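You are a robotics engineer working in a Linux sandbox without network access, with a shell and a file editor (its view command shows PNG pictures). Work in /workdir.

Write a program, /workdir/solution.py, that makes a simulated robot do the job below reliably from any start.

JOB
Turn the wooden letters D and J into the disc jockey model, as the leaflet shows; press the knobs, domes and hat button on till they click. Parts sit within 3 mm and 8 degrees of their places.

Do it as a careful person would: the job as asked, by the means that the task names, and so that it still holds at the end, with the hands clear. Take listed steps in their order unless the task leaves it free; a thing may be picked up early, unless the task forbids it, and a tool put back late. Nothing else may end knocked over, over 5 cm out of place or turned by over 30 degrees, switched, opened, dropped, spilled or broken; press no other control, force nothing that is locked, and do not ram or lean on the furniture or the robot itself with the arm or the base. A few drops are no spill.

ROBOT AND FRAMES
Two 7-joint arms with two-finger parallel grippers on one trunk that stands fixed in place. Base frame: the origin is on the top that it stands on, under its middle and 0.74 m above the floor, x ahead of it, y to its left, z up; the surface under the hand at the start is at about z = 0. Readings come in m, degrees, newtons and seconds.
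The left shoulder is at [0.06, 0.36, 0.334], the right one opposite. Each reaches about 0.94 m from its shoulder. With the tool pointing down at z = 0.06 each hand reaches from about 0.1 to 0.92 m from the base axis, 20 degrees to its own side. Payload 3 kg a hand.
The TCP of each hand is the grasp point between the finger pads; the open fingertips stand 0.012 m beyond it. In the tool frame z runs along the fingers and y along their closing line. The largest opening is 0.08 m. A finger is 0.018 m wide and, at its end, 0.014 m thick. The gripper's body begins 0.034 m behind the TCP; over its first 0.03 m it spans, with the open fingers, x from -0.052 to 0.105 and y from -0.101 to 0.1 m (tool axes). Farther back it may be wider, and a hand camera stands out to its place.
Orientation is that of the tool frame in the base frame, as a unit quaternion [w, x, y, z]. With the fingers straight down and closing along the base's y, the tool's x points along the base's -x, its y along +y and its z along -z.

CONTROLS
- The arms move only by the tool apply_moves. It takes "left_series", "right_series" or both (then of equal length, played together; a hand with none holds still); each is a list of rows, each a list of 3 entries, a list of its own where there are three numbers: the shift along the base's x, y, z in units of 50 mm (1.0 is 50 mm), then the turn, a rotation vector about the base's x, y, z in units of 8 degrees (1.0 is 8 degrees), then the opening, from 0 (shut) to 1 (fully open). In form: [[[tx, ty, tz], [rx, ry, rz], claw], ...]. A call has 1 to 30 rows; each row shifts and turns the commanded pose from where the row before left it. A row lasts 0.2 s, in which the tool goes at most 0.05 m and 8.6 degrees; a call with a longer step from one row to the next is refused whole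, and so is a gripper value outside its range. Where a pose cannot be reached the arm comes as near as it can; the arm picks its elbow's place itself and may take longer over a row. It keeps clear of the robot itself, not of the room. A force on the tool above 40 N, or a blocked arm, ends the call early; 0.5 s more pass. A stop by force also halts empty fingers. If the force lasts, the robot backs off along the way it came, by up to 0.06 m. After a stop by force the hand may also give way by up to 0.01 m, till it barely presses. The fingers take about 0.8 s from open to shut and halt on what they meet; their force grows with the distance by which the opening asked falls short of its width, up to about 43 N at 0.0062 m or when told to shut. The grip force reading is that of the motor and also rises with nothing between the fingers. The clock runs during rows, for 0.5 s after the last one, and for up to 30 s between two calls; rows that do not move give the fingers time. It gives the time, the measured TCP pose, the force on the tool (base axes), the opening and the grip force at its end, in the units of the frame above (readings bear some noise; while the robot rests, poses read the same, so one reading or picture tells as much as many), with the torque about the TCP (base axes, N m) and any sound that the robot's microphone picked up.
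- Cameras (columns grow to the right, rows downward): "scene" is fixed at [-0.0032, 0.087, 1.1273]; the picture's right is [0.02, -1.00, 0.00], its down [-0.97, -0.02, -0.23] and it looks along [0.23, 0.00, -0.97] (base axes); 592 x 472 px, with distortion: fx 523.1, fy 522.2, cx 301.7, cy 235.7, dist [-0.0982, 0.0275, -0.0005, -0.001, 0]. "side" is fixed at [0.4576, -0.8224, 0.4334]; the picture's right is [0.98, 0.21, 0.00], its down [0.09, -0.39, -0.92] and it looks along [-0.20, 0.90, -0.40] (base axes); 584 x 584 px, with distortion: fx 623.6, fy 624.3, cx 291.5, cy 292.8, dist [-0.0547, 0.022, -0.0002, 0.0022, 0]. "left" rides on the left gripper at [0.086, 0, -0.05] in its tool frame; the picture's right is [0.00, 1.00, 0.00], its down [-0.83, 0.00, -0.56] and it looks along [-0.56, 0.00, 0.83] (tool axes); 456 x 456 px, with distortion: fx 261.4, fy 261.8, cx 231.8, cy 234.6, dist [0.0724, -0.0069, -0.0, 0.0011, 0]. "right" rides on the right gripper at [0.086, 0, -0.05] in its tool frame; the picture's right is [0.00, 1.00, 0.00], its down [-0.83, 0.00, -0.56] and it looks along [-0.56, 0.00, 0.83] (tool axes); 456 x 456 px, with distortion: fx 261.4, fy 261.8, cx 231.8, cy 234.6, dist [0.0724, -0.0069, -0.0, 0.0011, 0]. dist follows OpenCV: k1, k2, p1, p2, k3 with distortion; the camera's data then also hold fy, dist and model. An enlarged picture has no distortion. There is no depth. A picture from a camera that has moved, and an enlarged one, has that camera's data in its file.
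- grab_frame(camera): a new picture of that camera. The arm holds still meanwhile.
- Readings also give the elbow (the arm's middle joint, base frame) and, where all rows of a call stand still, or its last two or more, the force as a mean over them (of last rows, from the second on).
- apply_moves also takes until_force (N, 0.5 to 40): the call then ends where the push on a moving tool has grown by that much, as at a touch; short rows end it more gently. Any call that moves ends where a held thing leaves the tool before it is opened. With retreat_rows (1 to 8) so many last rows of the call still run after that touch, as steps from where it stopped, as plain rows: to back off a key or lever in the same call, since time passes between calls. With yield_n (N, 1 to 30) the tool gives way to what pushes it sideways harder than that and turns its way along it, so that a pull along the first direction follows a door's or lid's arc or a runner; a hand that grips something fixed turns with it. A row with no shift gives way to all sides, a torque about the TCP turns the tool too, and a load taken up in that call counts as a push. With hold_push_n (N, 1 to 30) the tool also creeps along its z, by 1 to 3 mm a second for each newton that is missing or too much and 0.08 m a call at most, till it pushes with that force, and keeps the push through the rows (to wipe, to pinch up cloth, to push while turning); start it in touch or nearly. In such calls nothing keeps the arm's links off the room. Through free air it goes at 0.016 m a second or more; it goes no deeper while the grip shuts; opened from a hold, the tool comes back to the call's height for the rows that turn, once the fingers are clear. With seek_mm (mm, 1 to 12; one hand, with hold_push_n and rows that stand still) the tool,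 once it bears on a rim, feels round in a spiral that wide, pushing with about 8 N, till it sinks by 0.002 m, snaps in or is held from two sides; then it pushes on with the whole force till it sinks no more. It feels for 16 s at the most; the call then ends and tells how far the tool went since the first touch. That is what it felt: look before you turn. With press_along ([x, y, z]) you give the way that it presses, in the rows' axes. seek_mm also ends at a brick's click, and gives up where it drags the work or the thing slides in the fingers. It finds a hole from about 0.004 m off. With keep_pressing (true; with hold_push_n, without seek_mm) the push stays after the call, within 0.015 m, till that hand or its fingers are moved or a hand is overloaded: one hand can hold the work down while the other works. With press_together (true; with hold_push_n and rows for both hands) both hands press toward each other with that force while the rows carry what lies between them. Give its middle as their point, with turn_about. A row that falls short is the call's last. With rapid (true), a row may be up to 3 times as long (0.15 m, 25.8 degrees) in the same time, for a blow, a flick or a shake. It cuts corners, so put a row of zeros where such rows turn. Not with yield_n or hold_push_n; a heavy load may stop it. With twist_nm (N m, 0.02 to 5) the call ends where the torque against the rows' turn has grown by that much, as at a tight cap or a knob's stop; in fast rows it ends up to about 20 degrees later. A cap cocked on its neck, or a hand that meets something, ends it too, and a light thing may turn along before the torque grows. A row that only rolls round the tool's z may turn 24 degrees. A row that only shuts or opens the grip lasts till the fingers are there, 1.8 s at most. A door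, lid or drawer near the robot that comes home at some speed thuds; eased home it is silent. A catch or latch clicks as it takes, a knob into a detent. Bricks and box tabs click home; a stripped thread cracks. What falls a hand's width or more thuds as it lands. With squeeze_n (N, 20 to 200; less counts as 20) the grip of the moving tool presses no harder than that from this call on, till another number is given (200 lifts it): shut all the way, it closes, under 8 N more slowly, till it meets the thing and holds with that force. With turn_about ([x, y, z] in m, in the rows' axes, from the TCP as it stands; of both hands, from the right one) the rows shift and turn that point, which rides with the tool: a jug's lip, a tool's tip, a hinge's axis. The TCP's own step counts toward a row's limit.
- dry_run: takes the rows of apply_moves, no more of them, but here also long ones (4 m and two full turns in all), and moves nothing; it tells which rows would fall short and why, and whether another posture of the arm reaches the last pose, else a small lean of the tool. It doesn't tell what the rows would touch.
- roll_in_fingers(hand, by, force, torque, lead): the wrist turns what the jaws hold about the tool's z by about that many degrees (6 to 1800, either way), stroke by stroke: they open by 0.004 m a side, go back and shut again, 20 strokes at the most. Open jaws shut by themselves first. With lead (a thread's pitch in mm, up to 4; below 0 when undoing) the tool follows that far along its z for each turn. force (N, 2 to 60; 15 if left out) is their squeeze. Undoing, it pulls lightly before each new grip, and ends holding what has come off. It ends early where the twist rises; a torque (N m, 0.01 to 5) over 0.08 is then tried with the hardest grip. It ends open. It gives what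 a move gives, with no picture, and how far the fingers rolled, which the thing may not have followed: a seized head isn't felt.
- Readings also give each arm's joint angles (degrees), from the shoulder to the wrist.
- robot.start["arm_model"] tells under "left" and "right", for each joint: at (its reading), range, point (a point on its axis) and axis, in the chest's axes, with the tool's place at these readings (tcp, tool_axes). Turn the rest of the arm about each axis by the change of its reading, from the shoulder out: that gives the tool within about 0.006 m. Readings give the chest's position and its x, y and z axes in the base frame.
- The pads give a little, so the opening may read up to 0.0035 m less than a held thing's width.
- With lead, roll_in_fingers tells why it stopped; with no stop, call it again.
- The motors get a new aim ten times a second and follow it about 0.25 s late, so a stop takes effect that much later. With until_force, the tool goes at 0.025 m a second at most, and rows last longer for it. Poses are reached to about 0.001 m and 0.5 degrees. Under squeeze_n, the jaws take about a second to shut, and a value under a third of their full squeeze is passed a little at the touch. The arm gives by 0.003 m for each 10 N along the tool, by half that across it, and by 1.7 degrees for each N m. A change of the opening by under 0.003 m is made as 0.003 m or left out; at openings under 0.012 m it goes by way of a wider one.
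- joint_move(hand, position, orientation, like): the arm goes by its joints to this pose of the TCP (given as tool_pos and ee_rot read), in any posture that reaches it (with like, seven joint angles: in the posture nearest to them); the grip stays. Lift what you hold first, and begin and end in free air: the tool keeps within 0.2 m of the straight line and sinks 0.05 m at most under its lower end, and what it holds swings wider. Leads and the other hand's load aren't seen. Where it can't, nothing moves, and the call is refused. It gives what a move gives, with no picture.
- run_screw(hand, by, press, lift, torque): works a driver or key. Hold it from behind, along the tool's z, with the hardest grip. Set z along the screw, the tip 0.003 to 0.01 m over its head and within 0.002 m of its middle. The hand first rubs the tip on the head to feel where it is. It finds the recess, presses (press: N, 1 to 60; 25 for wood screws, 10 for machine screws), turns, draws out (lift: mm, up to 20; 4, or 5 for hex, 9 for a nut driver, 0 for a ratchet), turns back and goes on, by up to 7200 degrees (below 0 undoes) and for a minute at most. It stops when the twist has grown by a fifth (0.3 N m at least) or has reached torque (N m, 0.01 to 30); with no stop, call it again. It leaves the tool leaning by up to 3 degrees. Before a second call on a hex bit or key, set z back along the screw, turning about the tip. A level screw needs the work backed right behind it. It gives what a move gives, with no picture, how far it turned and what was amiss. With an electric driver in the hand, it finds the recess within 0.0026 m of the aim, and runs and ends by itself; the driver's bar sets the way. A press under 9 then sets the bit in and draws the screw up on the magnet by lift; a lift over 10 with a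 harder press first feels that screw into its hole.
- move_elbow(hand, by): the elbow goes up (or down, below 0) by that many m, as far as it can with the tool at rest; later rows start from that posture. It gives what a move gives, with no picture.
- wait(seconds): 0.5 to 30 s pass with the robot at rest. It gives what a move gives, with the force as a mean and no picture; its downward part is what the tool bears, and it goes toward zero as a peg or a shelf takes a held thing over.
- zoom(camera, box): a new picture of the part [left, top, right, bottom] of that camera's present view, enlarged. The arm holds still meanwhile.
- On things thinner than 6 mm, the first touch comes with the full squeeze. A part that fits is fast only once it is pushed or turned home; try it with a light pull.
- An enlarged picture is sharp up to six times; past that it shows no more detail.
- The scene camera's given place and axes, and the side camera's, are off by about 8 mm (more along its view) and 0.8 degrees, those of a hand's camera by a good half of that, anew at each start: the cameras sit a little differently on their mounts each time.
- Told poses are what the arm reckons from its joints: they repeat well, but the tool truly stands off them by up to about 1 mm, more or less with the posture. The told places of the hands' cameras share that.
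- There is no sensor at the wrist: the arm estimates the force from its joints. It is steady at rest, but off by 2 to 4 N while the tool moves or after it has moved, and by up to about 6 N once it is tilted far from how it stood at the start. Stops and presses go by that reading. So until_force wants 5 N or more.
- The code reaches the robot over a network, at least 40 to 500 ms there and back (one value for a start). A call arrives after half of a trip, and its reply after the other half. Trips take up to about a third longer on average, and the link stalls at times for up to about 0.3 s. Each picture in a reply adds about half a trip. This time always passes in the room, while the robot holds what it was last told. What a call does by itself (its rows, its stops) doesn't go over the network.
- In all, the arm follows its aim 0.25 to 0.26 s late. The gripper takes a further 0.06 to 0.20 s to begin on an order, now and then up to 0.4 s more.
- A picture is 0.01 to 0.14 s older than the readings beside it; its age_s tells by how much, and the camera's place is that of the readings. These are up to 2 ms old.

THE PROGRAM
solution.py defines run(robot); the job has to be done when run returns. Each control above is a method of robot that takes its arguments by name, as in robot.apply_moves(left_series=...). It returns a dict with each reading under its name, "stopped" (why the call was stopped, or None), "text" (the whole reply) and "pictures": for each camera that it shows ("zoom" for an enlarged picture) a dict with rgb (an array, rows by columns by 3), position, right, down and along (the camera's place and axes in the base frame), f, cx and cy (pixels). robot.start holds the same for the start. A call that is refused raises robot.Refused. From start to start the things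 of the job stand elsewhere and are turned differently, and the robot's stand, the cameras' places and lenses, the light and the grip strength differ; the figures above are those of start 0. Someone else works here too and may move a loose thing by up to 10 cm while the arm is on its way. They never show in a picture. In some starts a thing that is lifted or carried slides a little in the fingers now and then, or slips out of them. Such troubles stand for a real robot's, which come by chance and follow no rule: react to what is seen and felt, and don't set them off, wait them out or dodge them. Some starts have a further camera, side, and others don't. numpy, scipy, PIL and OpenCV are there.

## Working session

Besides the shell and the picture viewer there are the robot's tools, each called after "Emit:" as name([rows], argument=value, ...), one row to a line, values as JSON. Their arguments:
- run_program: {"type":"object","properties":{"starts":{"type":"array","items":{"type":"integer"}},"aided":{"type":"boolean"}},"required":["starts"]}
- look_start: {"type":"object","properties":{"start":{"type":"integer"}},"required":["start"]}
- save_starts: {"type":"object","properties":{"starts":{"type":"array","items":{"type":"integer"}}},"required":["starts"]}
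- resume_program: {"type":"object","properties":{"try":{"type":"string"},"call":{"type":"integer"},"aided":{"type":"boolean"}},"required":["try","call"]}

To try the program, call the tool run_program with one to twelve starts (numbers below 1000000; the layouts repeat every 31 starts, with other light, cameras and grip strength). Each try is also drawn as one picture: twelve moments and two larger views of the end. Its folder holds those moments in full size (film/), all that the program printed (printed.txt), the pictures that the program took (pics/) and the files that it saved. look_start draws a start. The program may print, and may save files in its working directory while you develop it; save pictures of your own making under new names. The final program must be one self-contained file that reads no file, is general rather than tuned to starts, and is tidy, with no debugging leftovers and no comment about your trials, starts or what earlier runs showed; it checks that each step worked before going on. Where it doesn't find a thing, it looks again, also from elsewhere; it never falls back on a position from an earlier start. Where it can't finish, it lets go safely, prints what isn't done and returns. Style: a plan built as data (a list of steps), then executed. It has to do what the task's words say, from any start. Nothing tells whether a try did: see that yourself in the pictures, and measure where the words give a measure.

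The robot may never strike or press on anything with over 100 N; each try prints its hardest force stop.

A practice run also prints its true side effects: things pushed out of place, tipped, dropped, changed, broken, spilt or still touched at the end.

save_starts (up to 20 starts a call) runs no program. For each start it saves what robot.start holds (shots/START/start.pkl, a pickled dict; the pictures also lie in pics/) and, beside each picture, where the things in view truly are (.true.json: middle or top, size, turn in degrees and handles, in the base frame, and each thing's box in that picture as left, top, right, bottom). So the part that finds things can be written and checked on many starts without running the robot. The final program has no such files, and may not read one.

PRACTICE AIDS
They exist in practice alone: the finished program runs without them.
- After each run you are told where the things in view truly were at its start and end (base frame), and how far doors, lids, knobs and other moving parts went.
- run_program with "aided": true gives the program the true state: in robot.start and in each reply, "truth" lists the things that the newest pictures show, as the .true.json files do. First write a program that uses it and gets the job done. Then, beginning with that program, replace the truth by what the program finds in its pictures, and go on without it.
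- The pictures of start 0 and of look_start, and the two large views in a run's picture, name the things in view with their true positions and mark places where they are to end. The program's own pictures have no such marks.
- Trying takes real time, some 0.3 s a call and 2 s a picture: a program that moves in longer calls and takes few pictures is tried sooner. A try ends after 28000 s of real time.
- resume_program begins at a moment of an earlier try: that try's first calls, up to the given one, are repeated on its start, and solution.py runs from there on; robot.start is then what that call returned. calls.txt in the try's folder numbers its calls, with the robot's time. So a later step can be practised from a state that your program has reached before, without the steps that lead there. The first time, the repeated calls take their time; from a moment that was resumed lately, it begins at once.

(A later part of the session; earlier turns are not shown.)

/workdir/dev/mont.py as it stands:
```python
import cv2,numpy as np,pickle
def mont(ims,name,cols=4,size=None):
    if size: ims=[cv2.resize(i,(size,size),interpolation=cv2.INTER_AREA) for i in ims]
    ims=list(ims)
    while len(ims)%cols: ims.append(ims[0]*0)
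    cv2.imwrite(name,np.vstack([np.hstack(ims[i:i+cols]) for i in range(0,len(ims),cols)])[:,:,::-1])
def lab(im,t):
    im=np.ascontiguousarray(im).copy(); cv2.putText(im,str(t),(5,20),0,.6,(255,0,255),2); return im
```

View /workdir/runs/040_start339/film.png

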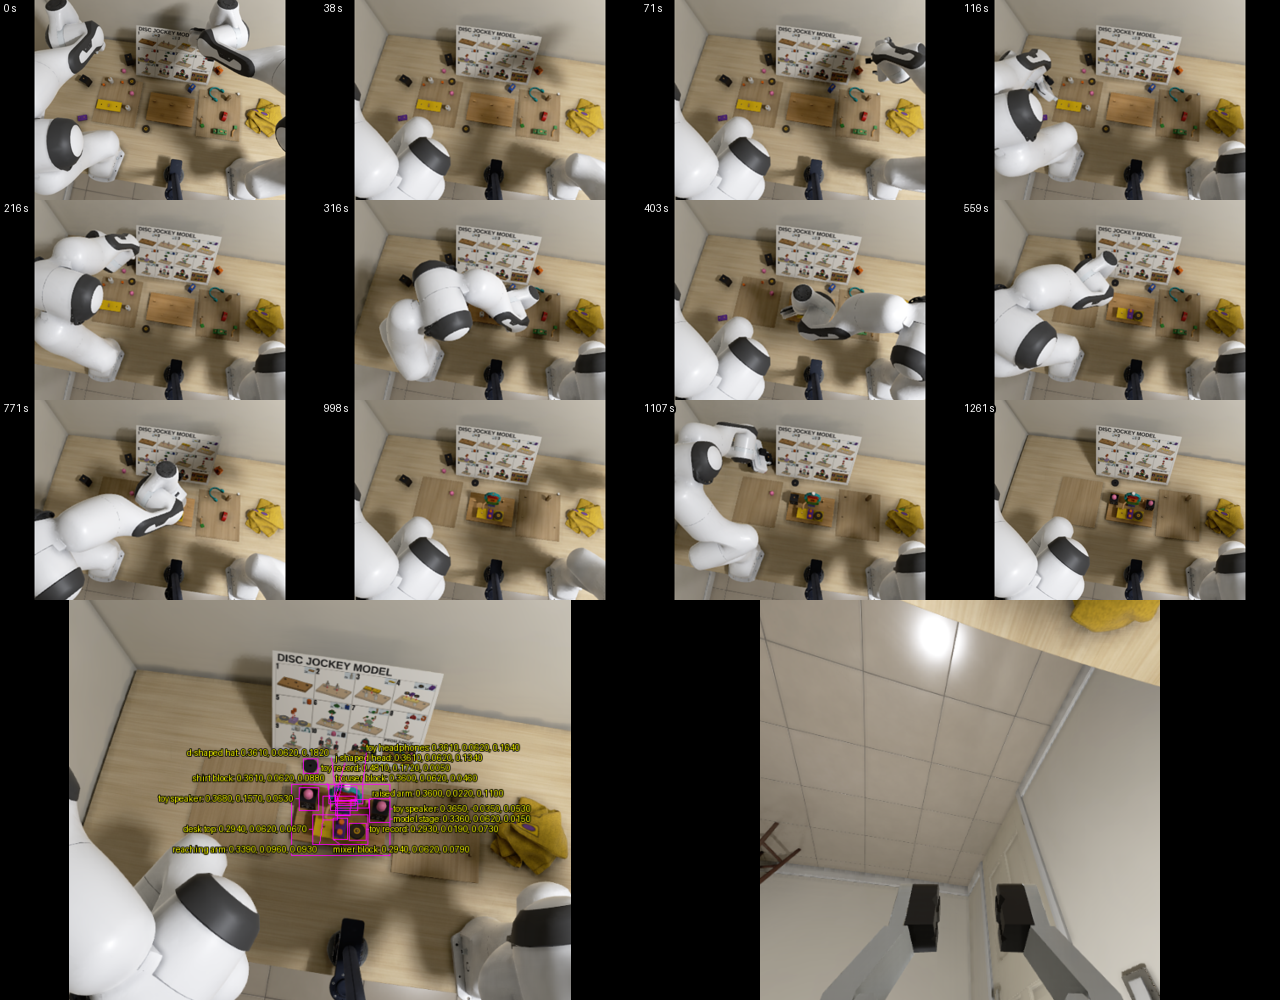

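View /workdir/runs/040_start322/film.png

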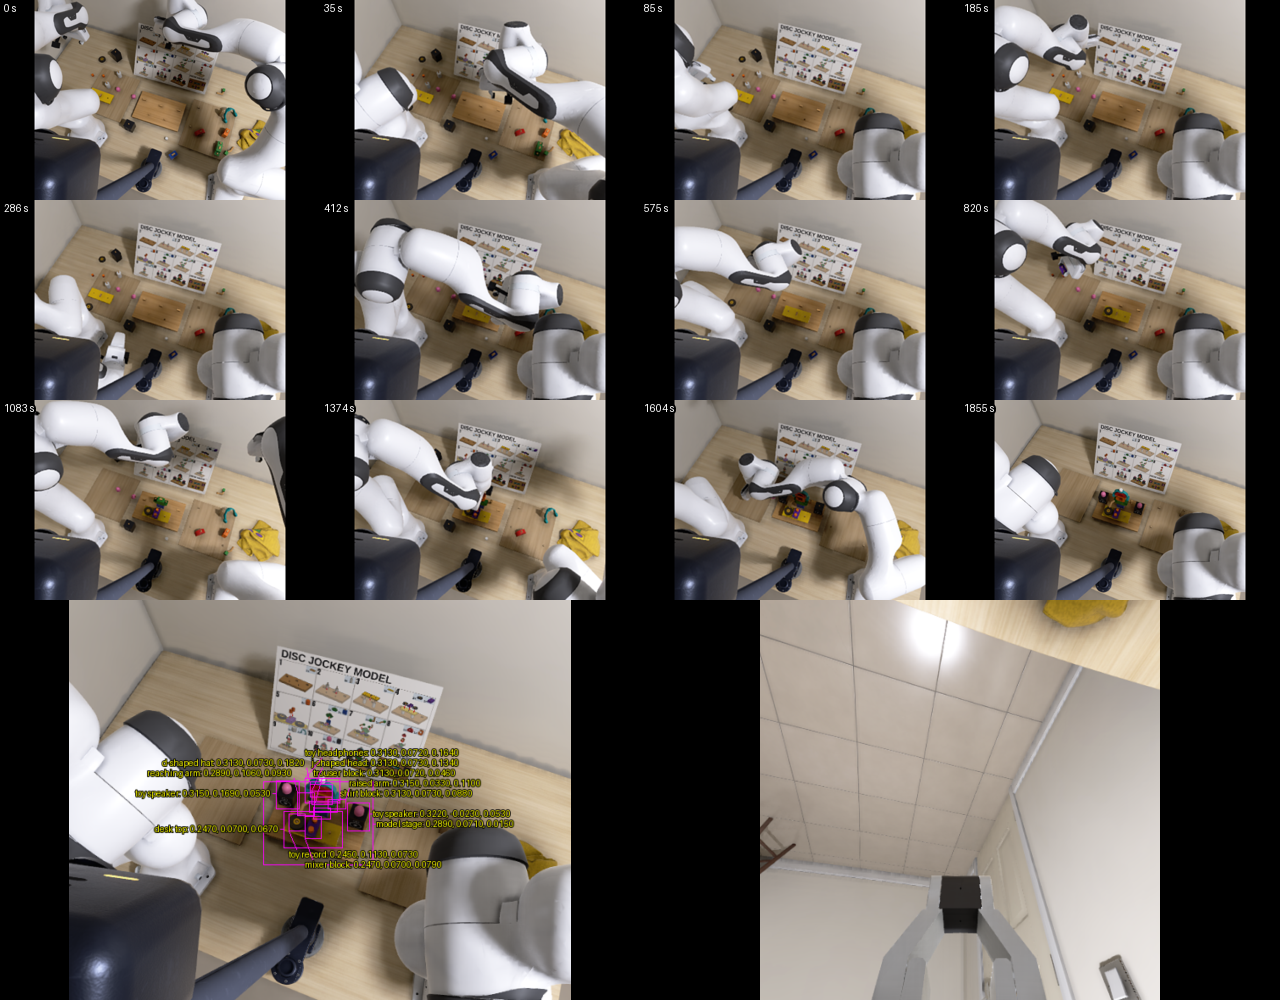

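```bash
cd /workdir; cat tmp/v2.py; awk '$2>330 && $2<470' runs/040_start339/calls.txt | awk '{printf "%s:%s:%s ",$1,$2,substr($4,1,1)}'; echo; ls runs/040_start339/pics | grep png | tr '\n' ' ' | cut -c1-1500; ls runs/040_start339/pics | tail -3
```

```text
"""v2.py RUN first_call last_call [cols] [size]: the pictures taken between two calls"""
import sys,glob,os;sys.path.insert(0,'/workdir/dev')
from mont import *
d,a,b=sys.argv[1],int(sys.argv[2]),int(sys.argv[3]);cols=int(sys.argv[4]) if len(sys.argv)>4 else 6;size=int(sys.argv[5]) if len(sys.argv)>5 else 280
calls=[l.split() for l in open(f'/workdir/runs/{d}/calls.txt') if l[0].isdigit()]
z=[c for c in calls if c[3]=='zoom']
fs=sorted(glob.glob(f'/workdir/runs/{d}/pics/*_zoom.png'),key=lambda f:int(os.path.basename(f).split('_')[0]))
print(len(z),len(fs))
ims=[lab(cv2.resize(cv2.imread(f)[...,::-1],(size,size),interpolation=cv2.INTER_AREA),'%s %s'%(c[0],c[1])) for c,f in zip(z,fs) if a<=int(c[0])<=b]
mont(ims,'/workdir/tmp/a.png',min(cols,len(ims)))
177:332.2:j 178:336.6:j 179:340.5:j 180:342.7:j 181:342.8:d 182:343.0:z 183:346.2:a 184:346.4:z 185:349.0:a 186:349.2:z 187:351.1:a 188:352.2:a 189:354.7:a 190:354.9:z 191:358.0:j 192:360.9:j 193:361.1:d 194:361.3:z 195:362.8:a 196:363.0:z 197:364.5:a 198:364.7:z 199:365.8:a 200:369.0:a 201:370.1:a 202:372.1:a 203:372.3:z 204:373.3:a 205:382.7:a 206:383.9:j 207:385.3:j 208:385.5:d 209:385.8:z 210:389.1:a 211:389.3:z 212:391.8:a 213:391.9:z 214:393.7:a 215:394.8:a 216:397.2:a 217:397.4:z 218:399.4:j 219:400.9:j 220:401.0:d 221:401.2:z 222:402.7:a 223:402.9:z 224:404.5:a 225:404.6:z 226:405.9:a 227:408.1:a 228:409.2:a 229:411.2:a 230:411.4:z 231:412.4:a 232:415.1:a 233:418.6:j 234:422.0:j 235:424.7:j 236:426.7:j 237:426.8:d 238:427.0:z 239:430.2:a 240:430.4:z 241:432.8:a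 242:433.0:z 243:434.9:a 244:436.0:a 245:439.4:a 246:439.6:z 247:441.8:j 248:443.5:j 249:443.7:d 250:443.9:z 251:445.4:a 252:445.6:z 253:447.1:a 254:447.3:z 255:448.5:a 256:450.8:a 257:453.0:a 258:455.1:a 259:455.2:z 260:456.2:a 261:460.0:a 262:462.4:j 263:464.7:j 264:464.9:d 265:465.1:z 266:468.3:a 267:468.4:z 
000_left.png 000_right.png 000_scene.png 000_side.png 001_zoom.png 002_zoom.png 003_zoom.png 004_zoom.png 006_zoom.png 007_zoom.png 010_zoom.png 011_zoom.png 013_zoom.png 014_zoom.png 016_zoom.png 017_zoom.png 023_zoom.png 024_zoom.png 025_zoom.png 026_zoom.png 029_zoom.png 030_zoom.png 031_zoom.png 032_zoom.png 034_zoom.png 035_zoom.png 036_zoom.png 037_zoom.png 040_zoom.png 041_zoom.png 042_zoom.png 043_zoom.png 049_zoom.png 050_zoom.png 051_zoom.png 052_zoom.png 055_zoom.png 056_zoom.png 057_zoom.png 058_zoom.png 060_zoom.png 061_zoom.png 062_zoom.png 063_zoom.png 066_zoom.png 067_zoom.png 068_zoom.png 069_zoom.png 072_zoom.png 077_zoom.png 085_zoom.png 090_zoom.png 095_zoom.png 097_zoom.png 100_zoom.png 102_zoom.png 106_zoom.png 108_zoom.png 113_zoom.png 118_zoom.png 121_zoom.png 125_zoom.png 129_zoom.png 132_zoom.png 135_zoom.png 138_zoom.png 143_zoom.png 145_zoom.png 150_zoom.png 152_zoom.png 154_zoom.png 159_zoom.png 162_zoom.png 164_zoom.png 166_zoom.png 173_zoom.png 179_zoom.png 181_zoom.png 183_zoom.png 188_zoom.png 191_zoom.png 193_zoom.png 195_zoom.png 201_zoom.png 211_zoom.png 213_zoom.png 215_zoom.png 220_zoom.png 224_zoom.png 226_zoom.png 228_zoom.png 233_zoom.png 240_zoom.png 242_zoom.png 244_zoom.png 248_zoom.png 252_zoom.png 254_zoom.png 257_zoom.png 262_zoom.png 271_zoom.png 273_zoom.png 275_zoom.png 279_zoom.png 283_zoom.png 285_zoom.png 288_zoom.png 293_zoom.png 299_zoom.png 301_zoom.png 304_zoom.png 308_zoom.png 313_zoom.png 315_zoom.png 317_zoom.png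 322
838_zoom.png
842_zoom.json
842_zoom.png
```

```bash
cd /workdir; cat src/58_search.py src/45_fit.py
```

```text
def spread_out(points, count):
    """Indices of points that lie as far apart as may be."""
    chosen, distance = [0], norm(points - points[0])
    for _ in range(min(count, len(points)) - 1):
        chosen.append(distance.argmax())
        distance = np.minimum(distance, norm(points - points[chosen[-1]]))
    return np.array(chosen)


class Outline:
    """A blob's paint in one view: samples of its border, and for each pixel the way to where the paint may be."""

    def __init__(self, sight, blob):
        self.view = view = sight.view
        pixels, depth = view.project(blob.points)
        self.scale = view.focal[0] * MM / max(depth.mean(), 0.03)
        self.origin = pixels.min(0) - 40 * self.scale
        extent = pixels.max(0) + 40 * self.scale - self.origin
        self.step = max(1.0, 0.6 * self.scale, extent.max() / 500)
        self.shape = shape = np.maximum(extent / self.step, 1).astype(int)
        grid = self.origin + self.step * np.stack(np.indices(shape), -1)
        labels = sight.labels_at(view.eye + view.rays(grid.reshape(-1, 2)) * depth.mean()).reshape(shape)
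        lumps = ndimage.label(ndimage.binary_opening(labels == blob.colour))[0]
        touched = lumps[self.cells(pixels)]
        own = np.isin(lumps, touched[touched > 0])
        border = grid[own & ~ndimage.binary_erosion(own)]
        self.border = border[spread_out(border, 36)] if len(border) > 12 else None
        self.border_terms = None if self.border is None else np.float32(np.c_[-2 * self.border, np.ones(len(self.border))])
        barred = (labels == WOOD) | ((labels == BACKDROP) & (blob.colour < WHITE))
        nearest = ndimage.distance_transform_edt(barred, return_distances=False, return_indices=True)
        self.pull = np.moveaxis(nearest - np.indices(shape), 0, -1) * self.step

    def cells(self, pixels):
        return tuple(np.moveaxis(np.round((pixels - self.origin) / self.step).clip(0, self.shape - 1).astype(int), -1, 0))

    def misses(self, points):
        """For sets of model points: those that should move in the picture, and by how many pixels."""
        pixels = self.view.project(points)[0]
        outside = self.pull[self.cells(pixels[:, :40])]
        pixel_terms = np.float32([*np.moveaxis(pixels, -1, 0), dot(pixels, pixels)]).swapaxes(0, 1)
        nearest = np.argmin(self.border_terms @ pixel_terms, -1)
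        uncovered = self.border - np.take_along_axis(pixels, nearest[..., None], 1)
        return (np.concatenate([points[:, :40], np.take_along_axis(points, nearest[..., None], 1)], 1),
                np.concatenate([outside, uncovered], 1))


def guess_poses(kind, blob, outlines, count, rng):
    """Unlike poses in which a kind's paint fills the outlines, the likeliest first."""
    points, _, colours = kind.shape.skin
    paint = points[colours == blob.colour]
    paint, hull = paint[spread_out(paint, 120)], points[spread_out(points, 30)]
    ups = [up for up in itertools.product((0, 1, -1), repeat=3) if 0 < np.abs(up).sum() < 3]
    rots = np.concatenate([turn(2, np.arange(12) * 30 * DEG) @ rot_onto(up, UP) for up in ups])
    places = np.vstack([np.tile(blob.centre, (len(rots), 1)), rng.choice(blob.points, len(rots))])
    rots = np.concatenate([rots, rots])
    poses = frame(rots, places - rots @ paint.mean(0))
    for width, keep in ((12, 432), (8, 300), (6, 200), (4, 150), (3, 120), (3, 100), (2, 80), (2, 80), (2, 80)):
        centres, cloud = carry(poses, paint.mean(0)), carry(poses, paint)
        square = np.diag([1 / (20 * MM)] * 3 + [1 / (25 * DEG)] * 3) ** 2 * 4
        slope, cost = 0, 0
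        for outline in outlines:
            moving, offsets = outline.misses(cloud)
            size = norm(offsets) / outline.scale
            jacobian = motion_jacobian(outline.view, moving, unit(offsets), centres[:, None]) / outline.scale
            weighted = np.swapaxes(jacobian, 1, 2) / (width ** 2 + size ** 2)[:, None]
            square, slope = square + weighted @ jacobian, slope + weighted @ size[..., None]
            cost += np.log1p((size / width) ** 2).mean(-1) / len(outlines)
        poses = nudged(poses, 1.3 * np.linalg.solve(square, slope)[..., 0], centres)
        lowest = carry(poses, hull)[..., 2].min(-1)
        cost += np.log1p((np.minimum(lowest + 2 * MM, 0) / (8 * MM)) ** 2)
        order = np.argsort(cost)[:keep]
        poses, cost = poses[order], cost[order]
    chosen = []
    for pose in poses[cost < cost[0] + 0.35]:
        if not any(alike(kind, pose, other, 4 * MM, 25 * DEG) for other in chosen):
            chosen.append(pose)
    return chosen[:count]


def alike(kind, a, b, distance, angle):
    shift, turned = gap(a @ kind.symmetries, b)
    return norm(carry(a, kind.shape.centre) - carry(b, kind.shape.centre)) < distance and turned.min() < angle


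def colour_match(body, sights):
    """How well the pictures show the body's colours where they should, from 0 to 1; its small marks count, too."""
    points, normals, colours = body.shape.skin
    points, normals = carry(body.pose, points), normals @ body.pose[:3, :3].T
    likes, which = [np.zeros(0)], [np.zeros(0, int)]
    for sight in sights:
        rays = points - sight.view.eye
        seen = (dot(unit(rays), normals) < -0.25) & (colours != HOLE) & (sight.labels_at(points) != UNSEEN)
        seen[seen] = trace_body(body, sight.view.eye, rays[seen])[0] > 0.998
        if seen.any():
            rgb = sight.view.sample(sight.view.project(points[seen])[0][:, None])[:, 0]
            likes.append(likeness(shades(rgb), colours[seen], 1.5))
            which.append(colours[seen])
    likes, which = np.concatenate(likes), np.concatenate(which)
    weights = np.bincount(which)[which] ** -0.5
    return likes @ weights / max(weights.sum(), 1e-6)


def ends_match(body, sights):
    """How well close pictures show a cap's socket at the end where it should be and not at the other, from 0.6 to 1."""
    ring, agreeing = turn(2, np.arange(12) * 30 * DEG) @ X, [True]
    for sight, hollow in itertools.product(sights if body.kind in CAPS else (), (True, False)):
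        view, outward = sight.view, body.pose[:3, 2] * (-1 if hollow else 1)
        points = carry(body.pose, np.vstack([1.3 * MM * ring, 5 * MM * ring]) + (not hollow) * body.shape.high * Z)
        pixels, depths = view.project(points)
        if (unit(view.eye - points[0]) @ outward > 0.55 and view.focal[0] * MM / depths[0] > 2
                and np.all(sight.labels_at(points) != UNSEEN)):
            middle, rim = np.median(view.sample(pixels[:, None]).max(-1).reshape(2, -1), 1)
            agreeing.append((middle < 0.75 * rim) == hollow)
    return 0.6 + 0.4 * np.mean(agreeing)


@dataclass
class Finding:
    body: Body
    fit: Fit
    colour: float
    ends: float

    @property
    def evidence(self):
        return self.fit.evidence * self.colour * self.ends

    @property
    def plausible(self):
        return self.fit.share > 0.55 and self.colour > 0.5

    @property
    def convincing(self):
        return self.fit.share > 0.75 and self.colour > 0.6


def weigh(body, sights, known, prior=spread(4, 12)):
    """The body fitted to the sights, with how well they bear it out."""
    fit = fit_edges([(sight.view, [body]) for sight in sights], known, prior, (4, 2.5, 1.5, 0.8), 100, 0.6)
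    body = body.moved(fit.motion)
    return Finding(body, fit, colour_match(body, sights), ends_match(body, sights))


def look_alikes(body):
    """The body turned over and round about the middle of its paint."""
    points, _, colours = body.shape.skin
    paint = points[colours == body.kind.colour]
    turns = np.array([(0, 0, 0, 180, 0, 0), (0, 0, 0, 0, 180, 0)] + [(0, 0, 0, 0, 0, yaw) for yaw in (180, 90, -90)]) * DEG
    poses = body.pose @ nudged(np.eye(4), turns[:1 if body.kind.turns == ROUND else 5], (paint.min(0) + paint.max(0)) / 2)
    return [Body(body.kind, pose) for pose in poses]


def best_first(findings):
    return sorted(findings, key=lambda finding: -finding.evidence)


def search(kinds, blob, sights, known, rng):
    """The ways in which any of the kinds may lie in a blob, the best first."""
    outlines = [outline for outline in (Outline(sight, blob) for sight in sights) if outline.border is not None]
    if len(outlines) < 2:
        return []
    findings = best_first(weigh(Body(kind, pose), sights, known)
                          for kind in kinds for pose in guess_poses(kind, blob, outlines, 24, rng))
    for _ in range(3):
        if findings[0].fit.share < 0.8:
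            motions = nudged(np.eye(4), rng.normal(0, [1.5 * MM] * 3 + [12 * DEG] * 3, (12, 6)), blob.centre)
            findings = best_first(findings + [weigh(finding.body.moved(motion), sights, known)
                                              for finding, motion in zip(findings[:4] * 3, motions)])
    return best_first(findings + [weigh(body, sights, known) for body in look_alikes(findings[0].body)])


def rivalry(findings):
    """The evidence for the best other reading, as a share of that for the first."""
    best = findings[0]
    rivals = [other.evidence for other in findings if other.body.kind is not best.body.kind
              or not alike(best.body.kind, other.body.pose, best.body.pose, 5 * MM, 25 * DEG)]
    return max(rivals, default=0) / max(best.evidence, 1e-6)

def spread(shift, angle, axes=np.eye(4)):
    """A covariance of small motions, from the likely shift in mm and turn in degrees (one value, or one per axis)."""
    root = np.kron(np.eye(2), axes[:3, :3]) * np.r_[np.broadcast_to(shift, 3) * MM, np.broadcast_to(angle, 3) * DEG]
    return root @ root.T


LOOSE = spread(15, 20)
FINE_REACHES = (1.5, 0.8, 0.4)
WIDE_REACHES = (5, 3) + FINE_REACHES


@dataclass
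class Fit:
    motion: np.ndarray      # takes the bodies from where they were thought to be to where they show
    covariance: np.ndarray
    support: np.ndarray     # per view, the millimetres of edge that were found and that were sought
    lesson: tuple           # the camera's correction and its covariance after this fit

    @property
    def share(self):
        return self.support[:, 0].sum() / max(self.support[:, 1].sum(), 1e-6)

    @property
    def last_share(self):
        return self.support[-1, 0] / max(self.support[-1, 1], 1e-6)

    def refutes(self, least_share):
        """Whether the last view should show enough of the bodies to tell, and doesn't."""
        return self.support[-1, 1] > 30 and self.last_share < least_share

    @property
    def evidence(self):
        found, sought = self.support.sum(0)
        return found - 0.8 * (sought - found)


def fit_edges(sightings, others=(), prior=LOOSE, reaches=WIDE_REACHES, count=160, wobble=0.3, blur=0.06, learn=False,
              pivot=None):
    """Moves rigid groups of bodies, one group for each view, all by one motion until their edges match the pictures.

    Each view may be off by a wobble of its own, and each edge by a blur (in mm, like the reaches of the search).
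    With learn, the mount of the camera that took all the views is estimated along with it.
    """
    camera = sightings[0][0].camera
    correction = camera.correction
    pivot = sightings[0][1][0].centre if pivot is None else pivot
    size = 12 + 3 * len(sightings)
    stiffness = np.diag(np.full(size, (wobble * MM) ** -2))
    stiffness[:6, :6] = np.linalg.inv(prior)
    stiffness[6:12, 6:12] = np.linalg.inv(camera.covariance)
    state = np.zeros(size)
    for reach in reaches:
        motion = nudged(np.eye(4), state[:6], pivot)
        rows, support = [], np.zeros((len(sightings), 2))
        for index, (view, bodies) in enumerate(sightings):
            own = slice(12 + 3 * index, 15 + 3 * index)
            group = [body.moved(shifted(motion, state[own])) for body in bodies]
            found = [(body, visible_edges(view, body, [b for b in group if b is not body] + list(others), count))
                     for body in group]
            edges = Edges(*(np.concatenate([getattr(e, name) for _, e in found]) for name in vars(found[0][1])))
            if len(edges.share) < 4:
                continue
            points = np.vstack([carry(body.pose, e.points(body.shape)) for body, e in found])
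            pixels, depth = view.project(points)
            scale = view.focal[0] * MM / np.median(depth)
            offsets, clarity = match_edges(view, edges, pixels, max(2.5, reach * scale))
            jacobian = np.zeros((len(points), size))
            jacobian[:, :6] = motion_jacobian(view, points, edges.across, pivot + state[:3])
            jacobian[:, own] = jacobian[:, :3]
            if learn:
                by_eye = -motion_jacobian(view, points, edges.across, view.eye)
                jacobian[:, 6:12] = (by_eye.reshape(-1, 3) @ view.pose[:3, :3]).reshape(-1, 6)
            noise = max(0.7, max(blur, reach / 4) * scale)
            rows.append((jacobian / noise, (offsets + jacobian @ state) / noise,
                         clarity * edges.weight * min(1, 30 / len(points))))
            close = np.abs(offsets) < max(1.5, 0.3 * scale)
            worth = edges.weight * edges.length / scale
            support[index] = worth @ (close * np.minimum(1, 2 * clarity)), worth.sum()
        information = stiffness
        if rows:
            jacobian, wanted, weight = map(np.concatenate, zip(*rows))
            for width, power in ((3, 1), (2, 1), (1.5, 1), (1.5, 2), (1.5, 2)):
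                trust = weight / (1 + ((wanted - jacobian @ state) / width) ** 2) ** power
                information = stiffness + jacobian.T @ (jacobian * trust[:, None])
                state = np.linalg.solve(information, jacobian.T @ (trust * wanted))
        camera.correction = correction @ frame(rot_of(state[9:12]), state[6:9])
    covariance = np.linalg.inv(information)
    lesson, camera.correction = (camera.correction, covariance[6:12, 6:12]), correction
    return Fit(nudged(np.eye(4), state[:6], pivot), covariance[:6, :6], support, lesson)
```

```bash
cd /workdir; ls runs | tail -20; wc -l src/*.py solution.py
```

```text
039_start258
039_start259
039_start264
039_start265
039_start267
039_start268
039_start274
039_start276
040_start314
040_start322
040_start325
040_start329
040_start330
040_start331
040_start333
040_start334
040_start335
040_start338
040_start339
040_start340
   124 src/10_geometry.py
    51 src/15_colours.py
   168 src/20_shapes.py
   202 src/25_kit.py
   133 src/30_arm.py
   181 src/35_space.py
   212 src/40_edges.py
    90 src/45_fit.py
    90 src/55_room.py
    85 src/57_hull.py
   179 src/58_search.py
   323 src/60_hand.py
   258 src/65_reach.py
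   429 src/70_cell.py
    42 src/75_plan.py
   312 src/78_moves.py
   256 src/80_work.py
   131 src/90_run.py
  3240 solution.py
  6506 total
```

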